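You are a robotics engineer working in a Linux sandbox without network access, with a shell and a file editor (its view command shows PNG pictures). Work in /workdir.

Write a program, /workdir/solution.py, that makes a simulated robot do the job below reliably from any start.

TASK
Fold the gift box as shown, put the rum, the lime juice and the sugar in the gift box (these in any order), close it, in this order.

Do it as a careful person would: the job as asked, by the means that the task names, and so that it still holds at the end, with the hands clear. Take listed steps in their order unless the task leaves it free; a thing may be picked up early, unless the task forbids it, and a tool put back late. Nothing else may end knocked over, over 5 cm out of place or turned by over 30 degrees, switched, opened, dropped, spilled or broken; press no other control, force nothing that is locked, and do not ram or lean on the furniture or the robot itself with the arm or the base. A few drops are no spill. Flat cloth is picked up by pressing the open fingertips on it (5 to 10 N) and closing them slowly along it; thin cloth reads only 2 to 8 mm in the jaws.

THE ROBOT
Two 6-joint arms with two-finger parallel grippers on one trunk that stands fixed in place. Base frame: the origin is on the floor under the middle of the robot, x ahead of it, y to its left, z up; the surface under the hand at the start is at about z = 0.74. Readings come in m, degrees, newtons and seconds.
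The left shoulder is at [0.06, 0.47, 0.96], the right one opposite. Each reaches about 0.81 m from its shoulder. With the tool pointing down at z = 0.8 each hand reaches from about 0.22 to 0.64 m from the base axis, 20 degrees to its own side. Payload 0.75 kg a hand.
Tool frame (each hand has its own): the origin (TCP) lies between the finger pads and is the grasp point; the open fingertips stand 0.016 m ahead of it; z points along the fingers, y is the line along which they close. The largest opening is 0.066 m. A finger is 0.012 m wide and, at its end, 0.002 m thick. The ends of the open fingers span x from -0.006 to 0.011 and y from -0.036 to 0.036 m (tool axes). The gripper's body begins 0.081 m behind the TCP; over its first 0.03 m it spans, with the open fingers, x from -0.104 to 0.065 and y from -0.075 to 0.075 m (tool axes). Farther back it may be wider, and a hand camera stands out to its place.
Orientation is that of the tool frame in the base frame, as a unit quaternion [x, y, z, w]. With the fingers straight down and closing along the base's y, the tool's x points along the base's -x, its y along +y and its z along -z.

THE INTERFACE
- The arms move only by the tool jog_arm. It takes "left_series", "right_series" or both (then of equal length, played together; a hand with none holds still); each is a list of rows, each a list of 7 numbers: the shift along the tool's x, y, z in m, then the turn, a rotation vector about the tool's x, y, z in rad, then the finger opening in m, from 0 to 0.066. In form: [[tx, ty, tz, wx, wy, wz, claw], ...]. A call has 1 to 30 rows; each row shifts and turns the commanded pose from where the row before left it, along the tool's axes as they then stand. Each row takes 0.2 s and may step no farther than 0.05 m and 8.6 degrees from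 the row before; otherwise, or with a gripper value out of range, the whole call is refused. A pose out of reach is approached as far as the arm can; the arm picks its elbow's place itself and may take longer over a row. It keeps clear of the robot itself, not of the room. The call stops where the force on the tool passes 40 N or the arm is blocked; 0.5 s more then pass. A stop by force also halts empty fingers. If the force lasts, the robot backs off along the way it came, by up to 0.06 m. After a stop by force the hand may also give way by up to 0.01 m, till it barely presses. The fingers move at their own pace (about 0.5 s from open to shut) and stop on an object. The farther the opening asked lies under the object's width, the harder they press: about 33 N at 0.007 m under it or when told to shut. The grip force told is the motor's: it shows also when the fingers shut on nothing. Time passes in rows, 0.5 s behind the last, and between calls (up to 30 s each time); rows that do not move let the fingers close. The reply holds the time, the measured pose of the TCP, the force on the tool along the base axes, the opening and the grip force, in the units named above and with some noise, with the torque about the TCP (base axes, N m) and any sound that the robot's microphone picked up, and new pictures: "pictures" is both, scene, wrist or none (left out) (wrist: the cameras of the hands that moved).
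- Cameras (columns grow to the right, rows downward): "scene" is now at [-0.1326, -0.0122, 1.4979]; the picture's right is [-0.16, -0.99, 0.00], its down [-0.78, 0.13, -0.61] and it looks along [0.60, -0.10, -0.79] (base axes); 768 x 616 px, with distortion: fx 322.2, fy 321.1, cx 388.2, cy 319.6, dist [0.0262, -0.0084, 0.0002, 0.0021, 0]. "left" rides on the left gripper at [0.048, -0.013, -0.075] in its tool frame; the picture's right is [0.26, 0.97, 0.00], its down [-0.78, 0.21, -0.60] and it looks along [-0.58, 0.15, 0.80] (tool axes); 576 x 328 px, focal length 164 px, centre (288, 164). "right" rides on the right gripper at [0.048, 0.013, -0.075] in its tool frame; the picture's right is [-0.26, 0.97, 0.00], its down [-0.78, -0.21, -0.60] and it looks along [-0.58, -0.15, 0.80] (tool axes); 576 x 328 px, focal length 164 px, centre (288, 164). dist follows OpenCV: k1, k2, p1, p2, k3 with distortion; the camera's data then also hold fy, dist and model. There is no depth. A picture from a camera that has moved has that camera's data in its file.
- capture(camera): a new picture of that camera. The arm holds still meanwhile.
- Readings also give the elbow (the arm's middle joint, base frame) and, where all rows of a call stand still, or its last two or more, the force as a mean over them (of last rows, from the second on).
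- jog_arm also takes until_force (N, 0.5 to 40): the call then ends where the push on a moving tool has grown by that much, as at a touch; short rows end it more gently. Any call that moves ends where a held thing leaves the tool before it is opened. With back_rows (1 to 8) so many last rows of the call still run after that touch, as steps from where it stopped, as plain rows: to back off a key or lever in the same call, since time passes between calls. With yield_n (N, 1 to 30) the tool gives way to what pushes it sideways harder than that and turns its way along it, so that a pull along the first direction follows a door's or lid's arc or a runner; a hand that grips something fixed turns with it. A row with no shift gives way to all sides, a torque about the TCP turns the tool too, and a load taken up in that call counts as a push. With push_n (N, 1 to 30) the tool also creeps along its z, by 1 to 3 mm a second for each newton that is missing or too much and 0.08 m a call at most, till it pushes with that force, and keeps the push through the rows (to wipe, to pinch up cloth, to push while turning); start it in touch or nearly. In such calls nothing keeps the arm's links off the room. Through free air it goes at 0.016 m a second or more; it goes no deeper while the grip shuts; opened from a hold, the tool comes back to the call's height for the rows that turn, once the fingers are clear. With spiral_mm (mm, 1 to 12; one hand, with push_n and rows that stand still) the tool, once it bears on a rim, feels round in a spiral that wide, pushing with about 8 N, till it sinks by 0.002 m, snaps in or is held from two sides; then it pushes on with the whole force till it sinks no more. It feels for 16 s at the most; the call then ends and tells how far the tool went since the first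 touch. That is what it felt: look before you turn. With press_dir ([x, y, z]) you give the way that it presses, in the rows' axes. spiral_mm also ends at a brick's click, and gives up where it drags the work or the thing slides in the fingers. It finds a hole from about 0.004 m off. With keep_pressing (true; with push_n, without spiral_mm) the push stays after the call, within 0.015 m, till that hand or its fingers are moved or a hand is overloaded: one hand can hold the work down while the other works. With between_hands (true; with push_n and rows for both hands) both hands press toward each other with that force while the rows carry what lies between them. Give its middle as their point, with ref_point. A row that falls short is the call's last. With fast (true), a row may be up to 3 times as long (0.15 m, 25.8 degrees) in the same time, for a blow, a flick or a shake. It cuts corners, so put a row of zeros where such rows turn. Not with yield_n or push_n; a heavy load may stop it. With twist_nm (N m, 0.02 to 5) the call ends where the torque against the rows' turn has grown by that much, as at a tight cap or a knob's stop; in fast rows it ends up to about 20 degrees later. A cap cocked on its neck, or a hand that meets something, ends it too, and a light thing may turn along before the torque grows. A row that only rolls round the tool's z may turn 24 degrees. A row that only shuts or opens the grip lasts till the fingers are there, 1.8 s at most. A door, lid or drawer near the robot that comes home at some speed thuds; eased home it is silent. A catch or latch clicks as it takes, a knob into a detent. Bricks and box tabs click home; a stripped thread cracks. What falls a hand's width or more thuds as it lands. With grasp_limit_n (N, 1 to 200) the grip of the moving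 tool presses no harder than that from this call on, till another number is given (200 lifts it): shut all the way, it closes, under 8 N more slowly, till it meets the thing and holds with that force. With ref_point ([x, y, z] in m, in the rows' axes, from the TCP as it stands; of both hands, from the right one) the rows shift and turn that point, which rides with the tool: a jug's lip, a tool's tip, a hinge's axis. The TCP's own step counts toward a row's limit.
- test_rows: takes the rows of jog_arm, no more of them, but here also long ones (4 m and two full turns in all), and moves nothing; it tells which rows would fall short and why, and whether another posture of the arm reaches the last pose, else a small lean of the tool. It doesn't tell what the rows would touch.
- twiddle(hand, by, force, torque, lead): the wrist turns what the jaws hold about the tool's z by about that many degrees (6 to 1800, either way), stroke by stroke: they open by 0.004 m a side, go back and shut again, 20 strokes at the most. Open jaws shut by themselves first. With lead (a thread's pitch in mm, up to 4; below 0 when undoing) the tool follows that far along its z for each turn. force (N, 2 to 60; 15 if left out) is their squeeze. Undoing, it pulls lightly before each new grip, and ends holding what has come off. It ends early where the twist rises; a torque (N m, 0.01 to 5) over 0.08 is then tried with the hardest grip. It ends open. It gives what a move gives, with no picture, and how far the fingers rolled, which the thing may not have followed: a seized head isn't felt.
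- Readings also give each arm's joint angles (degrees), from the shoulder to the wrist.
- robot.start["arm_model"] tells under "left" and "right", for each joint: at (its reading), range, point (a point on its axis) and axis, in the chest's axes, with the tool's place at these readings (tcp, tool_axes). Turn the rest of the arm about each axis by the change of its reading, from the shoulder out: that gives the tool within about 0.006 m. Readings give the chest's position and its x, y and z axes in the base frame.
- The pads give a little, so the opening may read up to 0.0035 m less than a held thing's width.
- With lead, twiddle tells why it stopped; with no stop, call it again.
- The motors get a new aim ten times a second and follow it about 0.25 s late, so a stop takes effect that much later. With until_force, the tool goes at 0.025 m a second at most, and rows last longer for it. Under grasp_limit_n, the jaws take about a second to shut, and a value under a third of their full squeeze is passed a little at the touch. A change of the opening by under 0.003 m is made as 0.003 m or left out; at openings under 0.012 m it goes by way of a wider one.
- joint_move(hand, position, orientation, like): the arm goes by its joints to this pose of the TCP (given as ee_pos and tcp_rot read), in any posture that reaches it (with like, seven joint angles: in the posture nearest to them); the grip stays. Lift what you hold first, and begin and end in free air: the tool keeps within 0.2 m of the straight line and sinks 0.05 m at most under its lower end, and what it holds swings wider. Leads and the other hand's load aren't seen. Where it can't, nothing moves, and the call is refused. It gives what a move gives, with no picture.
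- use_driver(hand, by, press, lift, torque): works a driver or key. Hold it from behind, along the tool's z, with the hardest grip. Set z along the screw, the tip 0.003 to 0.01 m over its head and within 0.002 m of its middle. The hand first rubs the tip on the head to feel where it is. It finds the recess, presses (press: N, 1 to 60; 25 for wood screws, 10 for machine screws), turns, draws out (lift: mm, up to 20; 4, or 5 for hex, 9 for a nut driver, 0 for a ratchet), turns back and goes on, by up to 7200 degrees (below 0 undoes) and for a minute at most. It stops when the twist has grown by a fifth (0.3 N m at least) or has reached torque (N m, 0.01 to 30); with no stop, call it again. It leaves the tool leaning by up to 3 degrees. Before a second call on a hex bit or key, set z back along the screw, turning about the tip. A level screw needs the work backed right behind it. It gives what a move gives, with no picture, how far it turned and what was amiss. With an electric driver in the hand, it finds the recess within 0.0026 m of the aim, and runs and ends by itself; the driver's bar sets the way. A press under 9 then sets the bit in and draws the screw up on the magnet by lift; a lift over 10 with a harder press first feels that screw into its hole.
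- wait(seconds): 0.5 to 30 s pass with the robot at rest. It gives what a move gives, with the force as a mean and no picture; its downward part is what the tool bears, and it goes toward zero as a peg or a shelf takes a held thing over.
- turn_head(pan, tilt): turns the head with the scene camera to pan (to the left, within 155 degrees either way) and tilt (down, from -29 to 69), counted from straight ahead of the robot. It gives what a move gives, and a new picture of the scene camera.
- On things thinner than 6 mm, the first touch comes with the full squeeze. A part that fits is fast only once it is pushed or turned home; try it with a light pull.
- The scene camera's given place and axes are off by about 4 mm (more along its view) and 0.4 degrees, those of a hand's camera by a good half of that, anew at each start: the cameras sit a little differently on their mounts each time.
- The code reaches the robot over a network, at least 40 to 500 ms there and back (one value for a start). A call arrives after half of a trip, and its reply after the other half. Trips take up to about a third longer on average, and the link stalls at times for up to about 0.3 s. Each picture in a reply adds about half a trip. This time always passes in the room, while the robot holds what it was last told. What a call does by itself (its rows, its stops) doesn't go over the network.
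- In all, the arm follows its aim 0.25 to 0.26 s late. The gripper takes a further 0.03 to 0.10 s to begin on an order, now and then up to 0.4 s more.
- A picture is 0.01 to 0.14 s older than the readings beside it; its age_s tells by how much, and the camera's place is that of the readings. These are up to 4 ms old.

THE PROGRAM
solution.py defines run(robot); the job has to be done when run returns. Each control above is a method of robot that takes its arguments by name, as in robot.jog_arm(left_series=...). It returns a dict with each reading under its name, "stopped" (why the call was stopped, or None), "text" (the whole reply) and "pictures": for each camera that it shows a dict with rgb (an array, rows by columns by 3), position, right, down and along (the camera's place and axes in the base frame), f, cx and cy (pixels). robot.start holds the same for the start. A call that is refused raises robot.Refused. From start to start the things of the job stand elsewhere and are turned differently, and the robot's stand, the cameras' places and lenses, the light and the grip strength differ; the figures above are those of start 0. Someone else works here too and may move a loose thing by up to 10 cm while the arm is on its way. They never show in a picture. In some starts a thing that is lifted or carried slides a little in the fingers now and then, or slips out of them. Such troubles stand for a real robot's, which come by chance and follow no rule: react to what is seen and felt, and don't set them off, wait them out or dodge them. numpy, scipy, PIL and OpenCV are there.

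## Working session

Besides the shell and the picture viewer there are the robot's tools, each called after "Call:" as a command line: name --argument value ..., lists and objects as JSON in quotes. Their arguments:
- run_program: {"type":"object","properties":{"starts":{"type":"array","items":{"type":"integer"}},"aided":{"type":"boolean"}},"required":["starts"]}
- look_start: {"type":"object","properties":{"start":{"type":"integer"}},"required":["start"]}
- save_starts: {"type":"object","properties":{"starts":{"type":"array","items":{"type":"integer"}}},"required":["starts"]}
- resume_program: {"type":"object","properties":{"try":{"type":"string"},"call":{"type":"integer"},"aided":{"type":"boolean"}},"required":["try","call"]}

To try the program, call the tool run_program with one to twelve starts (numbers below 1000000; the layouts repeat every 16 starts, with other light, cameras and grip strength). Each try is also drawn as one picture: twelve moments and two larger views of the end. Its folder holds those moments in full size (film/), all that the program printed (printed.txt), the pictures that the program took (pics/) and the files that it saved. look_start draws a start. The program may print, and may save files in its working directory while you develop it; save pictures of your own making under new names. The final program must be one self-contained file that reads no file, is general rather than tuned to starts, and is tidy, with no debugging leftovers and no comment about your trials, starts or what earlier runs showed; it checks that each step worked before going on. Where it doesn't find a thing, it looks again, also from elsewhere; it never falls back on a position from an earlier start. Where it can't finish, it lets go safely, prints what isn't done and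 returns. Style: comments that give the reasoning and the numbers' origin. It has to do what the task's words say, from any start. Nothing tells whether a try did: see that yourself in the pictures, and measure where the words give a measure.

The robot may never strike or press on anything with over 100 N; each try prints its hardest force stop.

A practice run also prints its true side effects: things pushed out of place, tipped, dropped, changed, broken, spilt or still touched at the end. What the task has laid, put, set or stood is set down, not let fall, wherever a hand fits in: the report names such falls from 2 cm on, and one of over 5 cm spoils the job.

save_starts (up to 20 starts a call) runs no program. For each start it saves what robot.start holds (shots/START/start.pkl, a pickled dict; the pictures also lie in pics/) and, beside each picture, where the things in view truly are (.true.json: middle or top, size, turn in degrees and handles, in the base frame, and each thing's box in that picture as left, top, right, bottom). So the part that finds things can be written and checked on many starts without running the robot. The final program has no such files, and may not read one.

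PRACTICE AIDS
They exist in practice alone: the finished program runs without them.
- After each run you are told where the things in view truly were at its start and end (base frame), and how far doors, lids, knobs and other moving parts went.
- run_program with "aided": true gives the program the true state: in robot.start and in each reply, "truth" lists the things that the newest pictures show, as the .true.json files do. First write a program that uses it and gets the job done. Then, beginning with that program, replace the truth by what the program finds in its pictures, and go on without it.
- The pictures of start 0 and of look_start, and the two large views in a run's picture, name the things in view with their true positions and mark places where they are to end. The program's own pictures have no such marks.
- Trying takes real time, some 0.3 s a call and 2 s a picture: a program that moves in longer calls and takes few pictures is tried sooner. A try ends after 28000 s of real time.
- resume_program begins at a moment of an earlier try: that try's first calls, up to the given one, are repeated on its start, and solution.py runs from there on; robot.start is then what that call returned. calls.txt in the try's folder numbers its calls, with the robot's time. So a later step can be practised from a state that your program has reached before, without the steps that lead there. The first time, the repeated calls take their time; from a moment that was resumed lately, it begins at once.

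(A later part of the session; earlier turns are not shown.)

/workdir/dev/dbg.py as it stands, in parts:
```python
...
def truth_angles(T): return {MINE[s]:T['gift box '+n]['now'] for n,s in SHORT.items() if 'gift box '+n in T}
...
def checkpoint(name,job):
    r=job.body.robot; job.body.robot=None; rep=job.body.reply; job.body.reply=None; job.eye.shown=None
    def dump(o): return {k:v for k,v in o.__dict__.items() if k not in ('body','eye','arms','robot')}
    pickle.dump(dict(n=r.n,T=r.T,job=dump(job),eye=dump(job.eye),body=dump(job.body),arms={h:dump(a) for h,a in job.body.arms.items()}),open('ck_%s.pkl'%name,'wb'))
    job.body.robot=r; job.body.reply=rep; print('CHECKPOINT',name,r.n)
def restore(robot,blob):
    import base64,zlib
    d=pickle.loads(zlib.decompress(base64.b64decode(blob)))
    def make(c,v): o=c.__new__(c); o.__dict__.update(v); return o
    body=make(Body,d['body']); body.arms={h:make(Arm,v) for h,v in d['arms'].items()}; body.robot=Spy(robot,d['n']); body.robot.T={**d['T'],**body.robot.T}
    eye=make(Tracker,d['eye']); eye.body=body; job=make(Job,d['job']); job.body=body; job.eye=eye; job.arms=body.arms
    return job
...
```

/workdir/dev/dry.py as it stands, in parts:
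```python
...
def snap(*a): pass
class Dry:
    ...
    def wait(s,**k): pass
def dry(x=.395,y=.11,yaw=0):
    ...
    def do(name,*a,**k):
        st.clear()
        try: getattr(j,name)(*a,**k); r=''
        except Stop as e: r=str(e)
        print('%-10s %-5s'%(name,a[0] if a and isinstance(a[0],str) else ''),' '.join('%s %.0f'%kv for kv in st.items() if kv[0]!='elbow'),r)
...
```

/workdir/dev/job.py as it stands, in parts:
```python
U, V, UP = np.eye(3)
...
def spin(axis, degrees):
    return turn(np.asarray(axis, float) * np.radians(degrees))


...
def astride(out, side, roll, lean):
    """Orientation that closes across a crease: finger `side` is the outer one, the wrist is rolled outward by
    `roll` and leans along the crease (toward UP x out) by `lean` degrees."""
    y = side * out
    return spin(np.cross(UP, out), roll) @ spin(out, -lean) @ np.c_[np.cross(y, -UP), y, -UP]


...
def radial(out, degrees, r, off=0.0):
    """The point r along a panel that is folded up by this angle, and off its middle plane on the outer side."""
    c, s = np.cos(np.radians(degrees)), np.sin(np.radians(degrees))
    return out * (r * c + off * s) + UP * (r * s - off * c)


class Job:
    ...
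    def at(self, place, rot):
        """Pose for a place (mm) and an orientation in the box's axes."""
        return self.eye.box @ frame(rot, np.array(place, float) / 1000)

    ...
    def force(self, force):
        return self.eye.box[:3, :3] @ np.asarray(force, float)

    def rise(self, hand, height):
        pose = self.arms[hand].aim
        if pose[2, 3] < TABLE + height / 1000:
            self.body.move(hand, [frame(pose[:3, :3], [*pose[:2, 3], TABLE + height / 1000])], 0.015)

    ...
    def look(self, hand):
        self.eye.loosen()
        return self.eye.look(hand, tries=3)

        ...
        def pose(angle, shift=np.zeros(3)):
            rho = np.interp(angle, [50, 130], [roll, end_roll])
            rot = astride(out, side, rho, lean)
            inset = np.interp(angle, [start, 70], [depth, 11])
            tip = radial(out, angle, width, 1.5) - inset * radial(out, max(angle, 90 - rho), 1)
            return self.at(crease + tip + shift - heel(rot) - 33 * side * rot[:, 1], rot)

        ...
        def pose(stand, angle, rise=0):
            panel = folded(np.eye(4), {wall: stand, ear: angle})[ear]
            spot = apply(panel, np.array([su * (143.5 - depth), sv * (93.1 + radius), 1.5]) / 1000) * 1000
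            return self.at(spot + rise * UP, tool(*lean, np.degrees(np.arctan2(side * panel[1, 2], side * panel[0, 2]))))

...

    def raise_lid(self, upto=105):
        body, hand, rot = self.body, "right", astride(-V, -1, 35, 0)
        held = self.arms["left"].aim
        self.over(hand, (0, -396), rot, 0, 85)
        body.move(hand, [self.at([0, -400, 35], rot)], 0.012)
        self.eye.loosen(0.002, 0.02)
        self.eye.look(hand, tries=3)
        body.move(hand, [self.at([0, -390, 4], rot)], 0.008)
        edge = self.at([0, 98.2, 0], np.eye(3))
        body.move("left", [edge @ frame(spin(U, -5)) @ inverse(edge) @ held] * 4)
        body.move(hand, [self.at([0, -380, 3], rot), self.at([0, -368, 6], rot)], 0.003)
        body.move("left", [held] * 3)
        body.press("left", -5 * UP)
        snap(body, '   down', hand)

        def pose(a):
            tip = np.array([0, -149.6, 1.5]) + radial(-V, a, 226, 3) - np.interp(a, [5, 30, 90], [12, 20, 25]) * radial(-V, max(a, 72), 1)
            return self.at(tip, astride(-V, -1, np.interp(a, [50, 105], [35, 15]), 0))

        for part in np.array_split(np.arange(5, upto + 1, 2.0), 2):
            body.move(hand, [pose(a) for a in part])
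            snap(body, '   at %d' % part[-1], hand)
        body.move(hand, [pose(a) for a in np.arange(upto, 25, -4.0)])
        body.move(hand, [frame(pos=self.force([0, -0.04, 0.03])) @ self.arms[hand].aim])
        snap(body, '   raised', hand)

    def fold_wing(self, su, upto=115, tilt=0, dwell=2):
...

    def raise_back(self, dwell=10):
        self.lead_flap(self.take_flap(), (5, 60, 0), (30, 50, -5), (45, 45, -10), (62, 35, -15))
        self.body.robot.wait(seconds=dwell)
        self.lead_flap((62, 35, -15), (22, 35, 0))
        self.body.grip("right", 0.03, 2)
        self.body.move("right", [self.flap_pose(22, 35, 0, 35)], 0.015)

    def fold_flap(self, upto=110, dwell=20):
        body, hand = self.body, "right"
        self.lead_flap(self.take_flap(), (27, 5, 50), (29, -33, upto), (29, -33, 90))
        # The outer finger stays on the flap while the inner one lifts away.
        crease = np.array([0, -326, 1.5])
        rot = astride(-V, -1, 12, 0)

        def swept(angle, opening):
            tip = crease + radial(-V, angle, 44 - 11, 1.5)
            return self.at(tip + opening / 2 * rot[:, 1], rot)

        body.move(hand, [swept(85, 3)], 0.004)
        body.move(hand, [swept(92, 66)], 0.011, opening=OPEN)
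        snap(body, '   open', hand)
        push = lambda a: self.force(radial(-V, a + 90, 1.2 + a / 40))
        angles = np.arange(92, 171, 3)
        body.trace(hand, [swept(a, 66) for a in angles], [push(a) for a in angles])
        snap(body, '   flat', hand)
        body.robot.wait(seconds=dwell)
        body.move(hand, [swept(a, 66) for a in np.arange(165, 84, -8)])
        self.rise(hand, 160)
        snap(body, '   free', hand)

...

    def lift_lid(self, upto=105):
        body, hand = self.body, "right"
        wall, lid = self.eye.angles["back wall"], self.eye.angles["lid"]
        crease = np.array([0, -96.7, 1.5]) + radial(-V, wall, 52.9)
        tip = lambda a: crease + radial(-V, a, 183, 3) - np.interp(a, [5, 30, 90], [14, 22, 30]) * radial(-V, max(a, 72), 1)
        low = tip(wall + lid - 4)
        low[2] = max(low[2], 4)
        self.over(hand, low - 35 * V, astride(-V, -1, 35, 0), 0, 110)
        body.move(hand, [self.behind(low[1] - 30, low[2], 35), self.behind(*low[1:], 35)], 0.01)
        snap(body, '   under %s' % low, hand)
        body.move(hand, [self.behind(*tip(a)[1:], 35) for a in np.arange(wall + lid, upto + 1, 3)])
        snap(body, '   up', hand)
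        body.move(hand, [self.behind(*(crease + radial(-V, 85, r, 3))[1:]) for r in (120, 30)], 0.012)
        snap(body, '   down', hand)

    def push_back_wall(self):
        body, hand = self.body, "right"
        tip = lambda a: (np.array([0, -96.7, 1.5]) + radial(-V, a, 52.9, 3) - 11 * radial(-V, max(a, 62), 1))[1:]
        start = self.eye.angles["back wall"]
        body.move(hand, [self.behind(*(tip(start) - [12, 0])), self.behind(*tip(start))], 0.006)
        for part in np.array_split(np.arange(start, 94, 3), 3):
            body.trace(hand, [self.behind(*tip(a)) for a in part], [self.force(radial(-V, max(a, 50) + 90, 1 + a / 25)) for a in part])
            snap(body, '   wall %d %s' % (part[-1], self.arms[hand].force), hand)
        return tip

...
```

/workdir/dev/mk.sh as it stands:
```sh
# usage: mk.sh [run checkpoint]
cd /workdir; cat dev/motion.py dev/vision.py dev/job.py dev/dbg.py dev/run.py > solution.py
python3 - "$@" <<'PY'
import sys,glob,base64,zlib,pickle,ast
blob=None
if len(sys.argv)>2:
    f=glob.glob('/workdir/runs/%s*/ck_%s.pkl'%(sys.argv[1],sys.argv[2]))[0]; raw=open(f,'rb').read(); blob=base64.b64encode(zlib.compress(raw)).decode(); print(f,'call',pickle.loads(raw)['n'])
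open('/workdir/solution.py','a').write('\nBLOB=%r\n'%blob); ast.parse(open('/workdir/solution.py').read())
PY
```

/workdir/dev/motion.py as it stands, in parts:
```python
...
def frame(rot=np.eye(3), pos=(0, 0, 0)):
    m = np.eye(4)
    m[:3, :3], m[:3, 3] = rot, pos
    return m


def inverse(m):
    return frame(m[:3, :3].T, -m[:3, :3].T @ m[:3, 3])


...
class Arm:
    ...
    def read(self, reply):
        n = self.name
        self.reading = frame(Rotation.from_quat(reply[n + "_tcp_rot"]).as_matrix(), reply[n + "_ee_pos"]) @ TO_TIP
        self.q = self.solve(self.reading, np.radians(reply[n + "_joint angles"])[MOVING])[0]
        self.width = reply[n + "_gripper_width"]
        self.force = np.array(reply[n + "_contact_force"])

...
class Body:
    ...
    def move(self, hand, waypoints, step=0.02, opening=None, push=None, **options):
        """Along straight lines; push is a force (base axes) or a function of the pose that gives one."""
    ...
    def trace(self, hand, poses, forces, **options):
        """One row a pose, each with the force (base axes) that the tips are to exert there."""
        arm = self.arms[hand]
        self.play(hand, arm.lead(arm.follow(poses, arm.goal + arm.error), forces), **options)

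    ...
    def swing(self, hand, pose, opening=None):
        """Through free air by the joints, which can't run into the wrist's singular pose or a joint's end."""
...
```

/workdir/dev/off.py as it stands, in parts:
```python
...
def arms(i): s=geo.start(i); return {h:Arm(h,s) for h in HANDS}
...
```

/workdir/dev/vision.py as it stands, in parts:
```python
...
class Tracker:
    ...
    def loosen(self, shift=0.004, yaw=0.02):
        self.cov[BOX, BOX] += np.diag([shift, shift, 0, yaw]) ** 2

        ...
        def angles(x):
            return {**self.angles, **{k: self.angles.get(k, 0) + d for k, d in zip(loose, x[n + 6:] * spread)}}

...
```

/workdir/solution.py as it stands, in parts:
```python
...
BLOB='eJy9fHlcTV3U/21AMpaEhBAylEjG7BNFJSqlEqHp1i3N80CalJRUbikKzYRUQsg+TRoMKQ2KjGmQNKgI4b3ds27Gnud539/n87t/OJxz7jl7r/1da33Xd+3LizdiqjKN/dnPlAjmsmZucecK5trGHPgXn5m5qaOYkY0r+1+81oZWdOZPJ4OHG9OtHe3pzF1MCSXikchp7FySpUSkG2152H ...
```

```bash
cd /workdir; python3 - <<'E'
s=open('dev/job.py').read()
s=s.replace("(27, 5, 50), (29, -33, upto), (29, -33, 90))","(0, 30, 50), (0, 2, upto), (0, 2, 85))")
s=s.replace("crease = np.array([0, -326, 1.5])\n        rot = astride(-V, -1, 12, 0)","crease = np.array([0, -332.6, 1.5])\n        rot = astride(-V, -1, 3, 0)")
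s=s.replace("body.move(hand, [swept(85, 3)], 0.004)","body.move(hand, [swept(88, 3)], 0.004)").replace("np.arange(92, 171, 3)","np.arange(92, 178, 3)").replace("np.arange(165, 84, -8)","np.arange(175, 89, -8)")
def cut(name):
    global s
    a=s.index('    def %s('%name); b=s.find('\n    def ',a+5); s=s[:a]+(s[b+1:] if b>0 else '')
for n in ('raise_lid','raise_back','behind','lift_lid','push_back_wall','close'): cut(n)
s+='''
    def tipped(self, degrees):
        """Change of the box's pose when it is tipped forward about its front edge."""
        edge = self.at([0, 98.2, 0], np.eye(3))
        return edge @ frame(spin(U, -degrees)) @ inverse(edge)

    def behind(self, tip, roll=45, opening=0):
        """The lower fingertip is at this place, with the wrist leaning back."""
        rot = astride(-V, -1, roll, 0)
        return self.at(np.array(tip) + opening / 2 * rot[:, 1] - 2.5 * rot[:, 0], rot)

    def under_lid(self, length, angle):
        tip = np.array([0, -149.6, 1.5]) + radial(-V, angle, length, 3) - 25 * radial(-V, max(angle, 65), 1)
        return self.behind(tip, 42)

    def lift_lid(self, length, upto):
        """Tips the box and lifts the lid's end with the right fingers."""
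        body, hand, tipped = self.body, "right", self.tipped(8)
        held, start = self.arms["left"].aim, self.eye.angles["lid"] - 3
        first = frame(pos=self.force(-0.03 * V)) @ tipped @ self.under_lid(length, start)
        self.rise(hand, 110)
        body.swing(hand, frame(pos=0.07 * UP) @ first, 0)
        self.eye.loosen(0.002, 0.02)
        self.eye.look(hand, tries=3)
        tipped = self.tipped(8)
        first = frame(pos=self.force(-0.03 * V)) @ tipped @ self.under_lid(length, start)
        body.move("left", [tipped @ held], 0.02)
        body.move(hand, [first, tipped @ self.under_lid(length, start)], 0.01)
        snap(body, '   under', hand)
        body.move(hand, [tipped @ self.under_lid(length, a) for a in np.arange(start, 40, 2)])
        snap(body, '   40', hand)
        body.move("left", [held] * 3)
        body.move(hand, [self.under_lid(length, a) for a in np.arange(48, upto + 1, 2.5)])
        snap(body, '   up', hand)
        return held

    def raise_lid(self, upto=120):
        self.lift_lid(227, upto)
        self.body.robot.wait(seconds=10)
        self.body.move("right", [self.under_lid(227, a) for a in np.arange(upto, 35, -5)])
        self.body.move("right", [frame(pos=self.force([0, -0.04, 0.03])) @ self.arms["right"].aim])

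    def at_back_wall(self, angle, roll=45, shift=np.zeros(3)):
        inset = np.interp(angle, [45, 90], [24, 14])
        tip = np.array([0, -96.7, 1.5]) + radial(-V, angle, 52.9, 3) - inset * radial(-V, max(angle, 107 - roll), 1)
        return self.behind(tip + shift, roll)

    def push_back_wall(self, angles, change=np.eye(4)):
        forces = [self.force(radial(-V, a + 90, 1 + a / 30) + np.interp(a, [30, 70], [3, 0]) * V) for a in angles]
        self.body.trace("right", [change @ self.at_back_wall(a) for a in angles], forces)
        snap(self.body, '   wall %d %s' % (angles[-1], self.arms["right"].force), "right")

    def raise_back_wall(self):
        body, hand = self.body, "right"
        held, tipped = self.lift_lid(183, 92), self.tipped(8)
        body.move(hand, [self.behind([0, -148, 140], 50), self.behind([0, -150, 60], 50)], 0.012)
        snap(body, '   slid', hand)
        body.move(hand, [self.behind([0, -170, 25], 45)], 0.01)
        body.move("left", [tipped @ held], 0.02)
        body.move(hand, [tipped @ self.at_back_wall(0, shift=-12 * V), tipped @ self.at_back_wall(0, shift=2 * V)], 0.005)
        snap(body, '   under', hand)
        self.push_back_wall(np.arange(0, 41, 2.5), tipped)
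        body.move("left", [held] * 4)
        snap(body, '   level', hand)
        self.push_back_wall(np.arange(62, 76, 2.5))
        self.push_back_wall(np.arange(77, 93, 2.5))
'''
open('dev/job.py','w').write(s)
E
cat > /tmp/d.py <<'E'
exec(open('/workdir/dev/dry.py').read())
for x,y in ((.365,.06),):
    print(x,y); j=dry(x,y,0); j.eye.angles={'far side':90,'near side':90,'flap':0,'lid':0,'far wing':0,'near wing':0}
    j.do('take_front'); j.do('raise_lid'); j.eye.angles.update({'back wall':0,'lid':50})
    j.do('fold_wing',1,140,20); j.do('fold_wing',-1,140,10); j.do('fold_flap'); j.eye.angles.update({'back wall':0,'lid':2})
    j.do('raise_back_wall')
E
python3 /tmp/d.py
```

```text
0.365 0.06
take_front       hands 434 table 102 plate 130 -card -409 straight 96 J5 47 limit 35 
raise_lid        hands 130 table 67 plate 120 -card -422 straight 89 J5 39 limit 35 
fold_wing        hands 212 table 136 plate 129 -card -538 straight 69 J5 28 limit 27 
fold_wing        hands 256 table 142 plate 44 -card -355 straight 88 J5 17 limit 27 
fold_flap        hands 215 table 93 plate 130 -card -414 straight 104 J5 39 limit 38 
raise_back_wall       hands 133 table 41 plate 130 -card -435 straight 98 J5 29 limit 33 
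```

```bash
cd /workdir; python3 - <<'E'
s=open('dev/job.py').read()
a=s.index('    def lift_lid(')
s=s[:a]+'''    def lift_lid(self, length, upto):
        """Tips the box and lifts the lid's end with the right fingers; gives the tipping and the left hand's level pose."""
        body, hand = self.body, "right"
        held, start = self.arms["left"].aim, self.eye.angles["lid"] - 3
        first = lambda: frame(pos=self.force(-0.03 * V)) @ self.tipped(8) @ self.under_lid(length, start)
        self.rise(hand, 110)
        body.swing(hand, frame(pos=0.07 * UP) @ first(), 0)
        self.eye.loosen(0.002, 0.02)
        self.eye.look(hand, tries=3)
        tipped = self.tipped(8)
        body.move("left", [tipped @ held], 0.02)
        body.move(hand, [first(), tipped @ self.under_lid(length, start)], 0.01)
        snap(body, '   under', hand)
        body.move(hand, [tipped @ self.under_lid(length, a) for a in np.arange(start, upto + 1, 2.5)])
        snap(body, '   up', hand)
        return tipped, held

    def raise_lid(self, upto=120):
        body = self.body
        tipped, held = self.lift_lid(227, upto)
        body.robot.wait(seconds=10)
        body.move("right", [tipped @ self.under_lid(227, a) for a in np.arange(upto, 35, -5)])
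        body.move("right", [frame(pos=self.force([0, -0.05, 0.02])) @ self.arms["right"].aim])
        body.move("left", [held] * 3)

    def at_back_wall(self, angle, roll=45, shift=np.zeros(3)):
        inset = np.interp(angle, [45, 90], [24, 14])
        tip = np.array([0, -96.7, 1.5]) + radial(-V, angle, 52.9, 3) - inset * radial(-V, max(angle, 107 - roll), 1)
        return self.behind(tip + shift, roll)

    def push_back_wall(self, angles, change=np.eye(4)):
        forces = [self.force(radial(-V, a + 90, 1 + a / 30) + np.interp(a, [30, 70], [3, 0]) * V) for a in angles]
        self.body.trace("right", [change @ self.at_back_wall(a) for a in angles], forces)
        snap(self.body, '   wall %d %s' % (angles[-1], self.arms["right"].force), "right")

    def raise_back_wall(self):
        body, hand = self.body, "right"
        tipped, held = self.lift_lid(183, 92)
        body.move(hand, [tipped @ self.behind([0, v, z], 50) for v, z in ((-148, 140), (-152, 40))], 0.012)
        snap(body, '   slid', hand)
        body.move(hand, [tipped @ self.at_back_wall(0, shift=s * V) for s in (-22, 2)], 0.006)
        snap(body, '   under', hand)
        for part in np.array_split(np.arange(0, 93, 2.5), 4):
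            self.push_back_wall(part, tipped)
        body.robot.wait(seconds=20)
        body.move(hand, [tipped @ self.at_back_wall(a) for a in np.arange(90, 19, -6)] + [tipped @ self.behind([0, -260, 40])])
        body.move("left", [held] * 3)
'''
open('dev/job.py','w').write(s)
E
python3 /tmp/d.py
cat > dev/run.py <<'E'
def run(robot):
    j=restore(robot,BLOB); b=j.body
    def true(): snap(b); j.eye.angles.update(truth_angles(b.robot.T))
    try:
        true(); j.raise_lid(); true(); checkpoint('up',j)
        for su in (1,-1):
            j.fold_wing(su,140,15+5*su); true(); checkpoint('wing%d'%su,j)
        j.fold_flap(); true(); checkpoint('flap',j)
        j.raise_back_wall(); true(); checkpoint('open',j)
    except Stop as e: print(e); snap(b,'','right'); snap(b)
E
sh dev/mk.sh 062 ears
```

```text
0.365 0.06
take_front       hands 434 table 102 plate 130 -card -409 straight 96 J5 47 limit 35 
raise_lid        hands 132 table 67 plate 120 -card -422 straight 74 J5 39 limit 35 
fold_wing        hands 212 table 136 plate 129 -card -538 straight 69 J5 28 limit 27 
fold_wing        hands 256 table 142 plate 44 -card -355 straight 88 J5 17 limit 27 
fold_flap        hands 215 table 93 plate 130 -card -414 straight 104 J5 39 limit 38 
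raise_back_wall       hands 132 table 43 plate 130 -card -435 straight 96 J5 29 limit 33 
/workdir/runs/062_start9/ck_ears.pkl call 309
```

```bash
cd /workdir; ls dev; wc -l dev/*.py; cat dev/run.py; cat dev/mk.sh
```

```text
an1.py
an2.py
an3.py
an4.py
an5.py
an6.py
base0.py
dbg.py
dry.py
exp.py
exp_old.py
geo.py
job.py
job_old.py
job_v058.py
kin0.py
mk.sh
motion.py
motion_old.py
off.py
pick.py
pr.sh
replay.py
run.py
sheet.py
vision.py
     9 dev/an1.py
    30 dev/an2.py
    23 dev/an3.py
    19 dev/an4.py
    25 dev/an5.py
    20 dev/an6.py
    30 dev/base0.py
    66 dev/dbg.py
    38 dev/dry.py
    50 dev/exp.py
   120 dev/exp_old.py
    33 dev/geo.py
   434 dev/job.py
   105 dev/job_old.py
   325 dev/job_v058.py
    21 dev/kin0.py
   257 dev/motion.py
   200 dev/motion_old.py
     9 dev/off.py
    17 dev/pick.py
    26 dev/replay.py
    10 dev/run.py
    19 dev/sheet.py
   267 dev/vision.py
  2153 total
def run(robot):
    j=restore(robot,BLOB); b=j.body
    def true(): snap(b); j.eye.angles.update(truth_angles(b.robot.T))
    try:
        true(); j.raise_lid(); true(); checkpoint('up',j)
        for su in (1,-1):
            j.fold_wing(su,140,15+5*su); true(); checkpoint('wing%d'%su,j)
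        j.fold_flap(); true(); checkpoint('flap',j)
        j.raise_back_wall(); true(); checkpoint('open',j)
    except Stop as e: print(e); snap(b,'','right'); snap(b)
# usage: mk.sh [run checkpoint]
cd /workdir; cat dev/motion.py dev/vision.py dev/job.py dev/dbg.py dev/run.py > solution.py
python3 - "$@" <<'PY'
import sys,glob,base64,zlib,pickle,ast
blob=None
if len(sys.argv)>2:
    f=glob.glob('/workdir/runs/%s*/ck_%s.pkl'%(sys.argv[1],sys.argv[2]))[0]; raw=open(f,'rb').read(); blob=base64.b64encode(zlib.compress(raw)).decode(); print(f,'call',pickle.loads(raw)['n'])
open('/workdir/solution.py','a').write('\nBLOB=%r\n'%blob); ast.parse(open('/workdir/solution.py').read())
PY
```

```bash
cd /workdir; cat dev/motion.py
```

```text
import numpy as np
import cv2
from scipy.spatial.transform import Rotation

HANDS = ("left", "right")
TABLE = 0.74
TIP = 0.016
OPEN = 0.066


def turn(vec):
    """Rotation matrix of a rotation vector."""
    return cv2.Rodrigues(np.asarray(vec, float))[0]


def turn_between(a, b):
    """Rotation vector (outer axes) that takes orientation a to orientation b."""
    return Rotation.from_matrix(b @ a.T).as_rotvec()


def unit(v):
    v = np.asarray(v, float)
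    return v / np.linalg.norm(v)


def frame(rot=np.eye(3), pos=(0, 0, 0)):
    m = np.eye(4)
    m[:3, :3], m[:3, 3] = rot, pos
    return m


def inverse(m):
    return frame(m[:3, :3].T, -m[:3, :3].T @ m[:3, 3])


def apply(m, points):
    return np.asarray(points, float) @ m[:3, :3].T + m[:3, 3]


def blend(a, b, s):
    return frame(turn(s * turn_between(a[:3, :3], b[:3, :3])) @ a[:3, :3], a[:3, 3] + s * (b[:3, 3] - a[:3, 3]))


def gap(a, b):
    return np.linalg.norm(a[:3, 3] - b[:3, 3]), np.degrees(np.linalg.norm(turn_between(a[:3, :3], b[:3, :3])))


TO_TIP = frame(pos=(0, 0, TIP))
MOVING = [0, 1, 3, 4, 5, 6]
MAX_ROLL, SPARE_ROLL = np.radians([170, 22])
STIFFNESS = np.array([155.0, 155, 155, 80, 80, 80])


class Stop(Exception):
    """A step can't go on as planned."""


class Arm:
    """Kinematics of one arm; all poses are those of the point between the fingertips."""

    def __init__(self, name, start):
        self.name = name
        model, chest = start["arm_model"][name], np.array(start["chest position"])
        self.axes = np.array([unit(model["axis"][j]) for j in MOVING])
        self.points = np.array(model["point"])[MOVING] + chest
        self.q0 = np.radians(model["at"])[MOVING]
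        self.limits = np.radians(model["range"])[MOVING]
        self.limits[5] += [-SPARE_ROLL, SPARE_ROLL]
        u, _, vt = np.linalg.svd(np.array(model["tool_axes"]).T)
        self.home = frame(u @ vt, np.array(model["tcp"]) + chest) @ TO_TIP
        self.error = np.zeros(6)
        self.friction = np.radians([[0, -0.4, 0, 0, -0.2, 0], [0.2, 1.15, 0.58, 0.25, 0.35, 0.25]]).T.copy()
        self.doubt = np.tile(np.diag(np.radians([0.5, 0.15]) ** 2), (6, 1, 1))
        self.read(start)
        self.resync()
        self.opening = float(np.clip(self.width, 0, OPEN))

    def read(self, reply):
        n = self.name
        self.reading = frame(Rotation.from_quat(reply[n + "_tcp_rot"]).as_matrix(), reply[n + "_ee_pos"]) @ TO_TIP
        self.q = self.solve(self.reading, np.radians(reply[n + "_joint angles"])[MOVING])[0]
        self.width = reply[n + "_gripper_width"]
        self.force = np.array(reply[n + "_contact_force"])

    def resync(self):
        """The robot now commands the pose that it measures."""
        self.command, self.goal = self.reading.copy(), self.q.copy()
        self.slack, self.load, self.travel = np.zeros((3, 6))

    @property
    def pose(self):
        return self.forward(self.q + self.error)[0]

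    @property
    def aim(self):
        return self.forward(self.goal + self.error)[0]

    def forward(self, q):
        rot, pos, axes, points = np.eye(3), np.zeros(3), [], []
        for axis, point, angle in zip(self.axes, self.points, q - self.q0):
            axes.append(rot @ axis)
            points.append(rot @ point + pos)
            step = turn(axis * angle)
            pos = pos + rot @ (point - step @ point)
            rot = rot @ step
        pose, axes, points = frame(rot, pos) @ self.home, np.array(axes), np.array(points)
        return pose, np.vstack([np.cross(axes, pose[:3, 3] - points).T, axes.T]), points

    def solve(self, pose, q, rounds=40):
        for _ in range(rounds):
            now, jac, _ = self.forward(q)
            miss = np.r_[pose[:3, 3] - now[:3, 3], cv2.Rodrigues(pose[:3, :3] @ now[:3, :3].T)[0].ravel()]
            if np.abs(miss).max() < 2e-5:
                break
            step = np.linalg.solve(jac.T @ jac + 1e-5 * np.eye(6), jac.T @ miss)
            q = np.clip(q + step * min(1, 0.3 / np.abs(step).max()), *self.limits.T)
        return q, np.abs(miss).max()

    def posture(self, pose):
        """True joint angles for a pose, with the elbow up and the wrist bent down; None if out of reach."""
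        for roll in (0, 2, -2):
            q, miss = self.solve(pose, np.array([0.7, 0.5, 1.7, 0, 0.9, roll]))
            if miss < 1e-3 and q[4] > 0 and abs(q[3]) < 2.3:
                return q
        return None

    def follow(self, poses, q):
        """True joint angles along these poses, going on from q."""
        path = []
        for pose in poses:
            q, miss = self.solve(pose, q)
            if miss > 2e-3:
                raise Stop(f"the {self.name} hand can't reach {pose[:3, 3].round(3)}")
            path.append(q)
        return path

    def lead(self, path, forces):
        """Commands that make the joints follow this path and the tips push with these forces."""
        commands = []
        for q, force in zip(path, forces):
            q = np.r_[q[:5], np.clip(q[5], -MAX_ROLL, MAX_ROLL)]
            step, load = q - self.error - self.goal, self.forward(q)[1][:3].T @ force / STIFFNESS
            self.slack = np.clip(self.slack + 12 * step + 3 * (load - self.load), -self.friction[:, 1], self.friction[:, 1])
            self.travel = np.where(step * self.travel >= 0, self.travel, 0) + step
            self.goal, self.load = q - self.error, load
            commands.append(self.forward(self.goal + self.friction[:, 0] + self.slack + load)[0])
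        return commands

    def learn(self, moved):
        """After a move through free air, what each joint lags is its friction plus its unbalanced weight."""
        lag = self.solve(self.command, self.q)[0] - self.q
        for j in range(6):
            self.doubt[j] += np.diag(np.radians([0.3, 0.03]) ** 2) * min(1.0, moved / 0.15)
            if abs(self.travel[j]) < np.radians(1.0) or (j in (3, 5) and abs(self.q[4]) < 0.25):
                continue
            seen = np.array([1.0, np.sign(self.travel[j])])
            gain = self.doubt[j] @ seen / (seen @ self.doubt[j] @ seen + np.radians(0.13) ** 2)
            self.friction[j] += gain * (lag[j] - seen @ self.friction[j])
            self.doubt[j] -= np.outer(gain, seen @ self.doubt[j])
        self.friction[:, 1] = np.maximum(self.friction[:, 1], np.radians(0.05))

    def rows(self, commands):
        rows, last = [], self.command @ inverse(TO_TIP)
        for command in commands:
            now = command @ inverse(TO_TIP)
            step = inverse(last) @ now
            rows.append([*map(float, step[:3, 3]), *map(float, Rotation.from_matrix(step[:3, :3]).as_rotvec()), self.opening])
            last = now
        return rows


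def sample(start, waypoints, step, step_deg=6.0):
    poses = []
    for end in waypoints:
        dist, angle = gap(start, end)
        n = max(1, int(np.ceil(max(dist / step, angle / step_deg) - 1e-6)))
        poses += [blend(start, end, (i + 1) / n) for i in range(n)]
        start = end
    return poses


class Body:
    def __init__(self, robot):
        self.robot = robot
        self.arms = {h: Arm(h, robot.start) for h in HANDS}

    def take(self, reply):
        self.reply = reply
        for arm in self.arms.values():
            arm.read(reply)
        if reply["stopped"]:
            for arm in self.arms.values():
                arm.resync()
            raise Stop(reply["stopped"])
        for key in reply:
            if "out of reach" in key:
                print(reply[key])

    def play(self, hand, commands, **options):
        arm = self.arms[hand]
        commands = sample(arm.command, commands, 0.04, 8.0)
        for i in range(0, len(commands), 30):
            rows = arm.rows(commands[i:i + 30])
            arm.command = commands[i:i + 30][-1]
            self.take(self.robot.jog_arm(**{hand + "_series": rows}, **options))

    def move(self, hand, waypoints, step=0.02, opening=None, push=None, **options):
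        """Along straight lines; push is a force (base axes) or a function of the pose that gives one."""
        arm = self.arms[hand]
        poses = sample(arm.aim, waypoints, step)
        moved = gap(arm.aim, poses[-1])[0]
        if opening is not None:
            arm.opening = float(opening)
        forces = [np.zeros(3) if push is None else push(p) if callable(push) else np.array(push, float) for p in poses]
        self.play(hand, arm.lead(arm.follow(poses, arm.goal + arm.error), forces), **options)
        if push is None:
            arm.learn(moved)

    def trace(self, hand, poses, forces, **options):
        """One row a pose, each with the force (base axes) that the tips are to exert there."""
        arm = self.arms[hand]
        self.play(hand, arm.lead(arm.follow(poses, arm.goal + arm.error), forces), **options)

    def together(self, paths, force):
        """Both hands at once along their poses (30 at most), each pushing with this force."""
        series = {}
        for hand, poses in paths.items():
            arm = self.arms[hand]
            commands = arm.lead(arm.follow(poses, arm.goal + arm.error), [force] * len(poses))
            series[hand + "_series"], arm.command = arm.rows(commands), commands[-1]
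        self.take(self.robot.jog_arm(**series))

    def swing(self, hand, pose, opening=None):
        """Through free air by the joints, which can't run into the wrist's singular pose or a joint's end."""
        arm = self.arms[hand]
        start, end = arm.goal + arm.error, arm.posture(pose)
        if end is None:
            raise Stop(f"the {hand} hand can't reach {pose[:3, 3].round(3)}")
        moved = gap(arm.aim, pose)[0]
        n = int(max(moved / 0.025, np.abs(end - start).max() / 0.1)) + 2
        if opening is not None:
            arm.opening = float(opening)
        ease = np.sin(np.linspace(0, np.pi / 2, n + 1)[1:])
        self.play(hand, arm.lead([start + s * (end - start) for s in ease], np.zeros((n, 3))))
        arm.learn(moved)

    def press(self, hand, force, rows=4, **options):
        """Lean on what the tips touch with this force (base axes), without dragging it."""
        arm = self.arms[hand]
        arm.goal, arm.load = arm.q.copy(), np.zeros(6)
        goal = arm.lead([arm.q + arm.error], [np.array(force, float)])[0]
        self.play(hand, [blend(arm.command, goal, (i + 1) / rows) for i in range(rows)], **options)

    def grip(self, hand, opening, rows=3, **options):
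        arm = self.arms[hand]
        arm.opening = float(opening)
        self.play(hand, [arm.command] * rows, **options)
```

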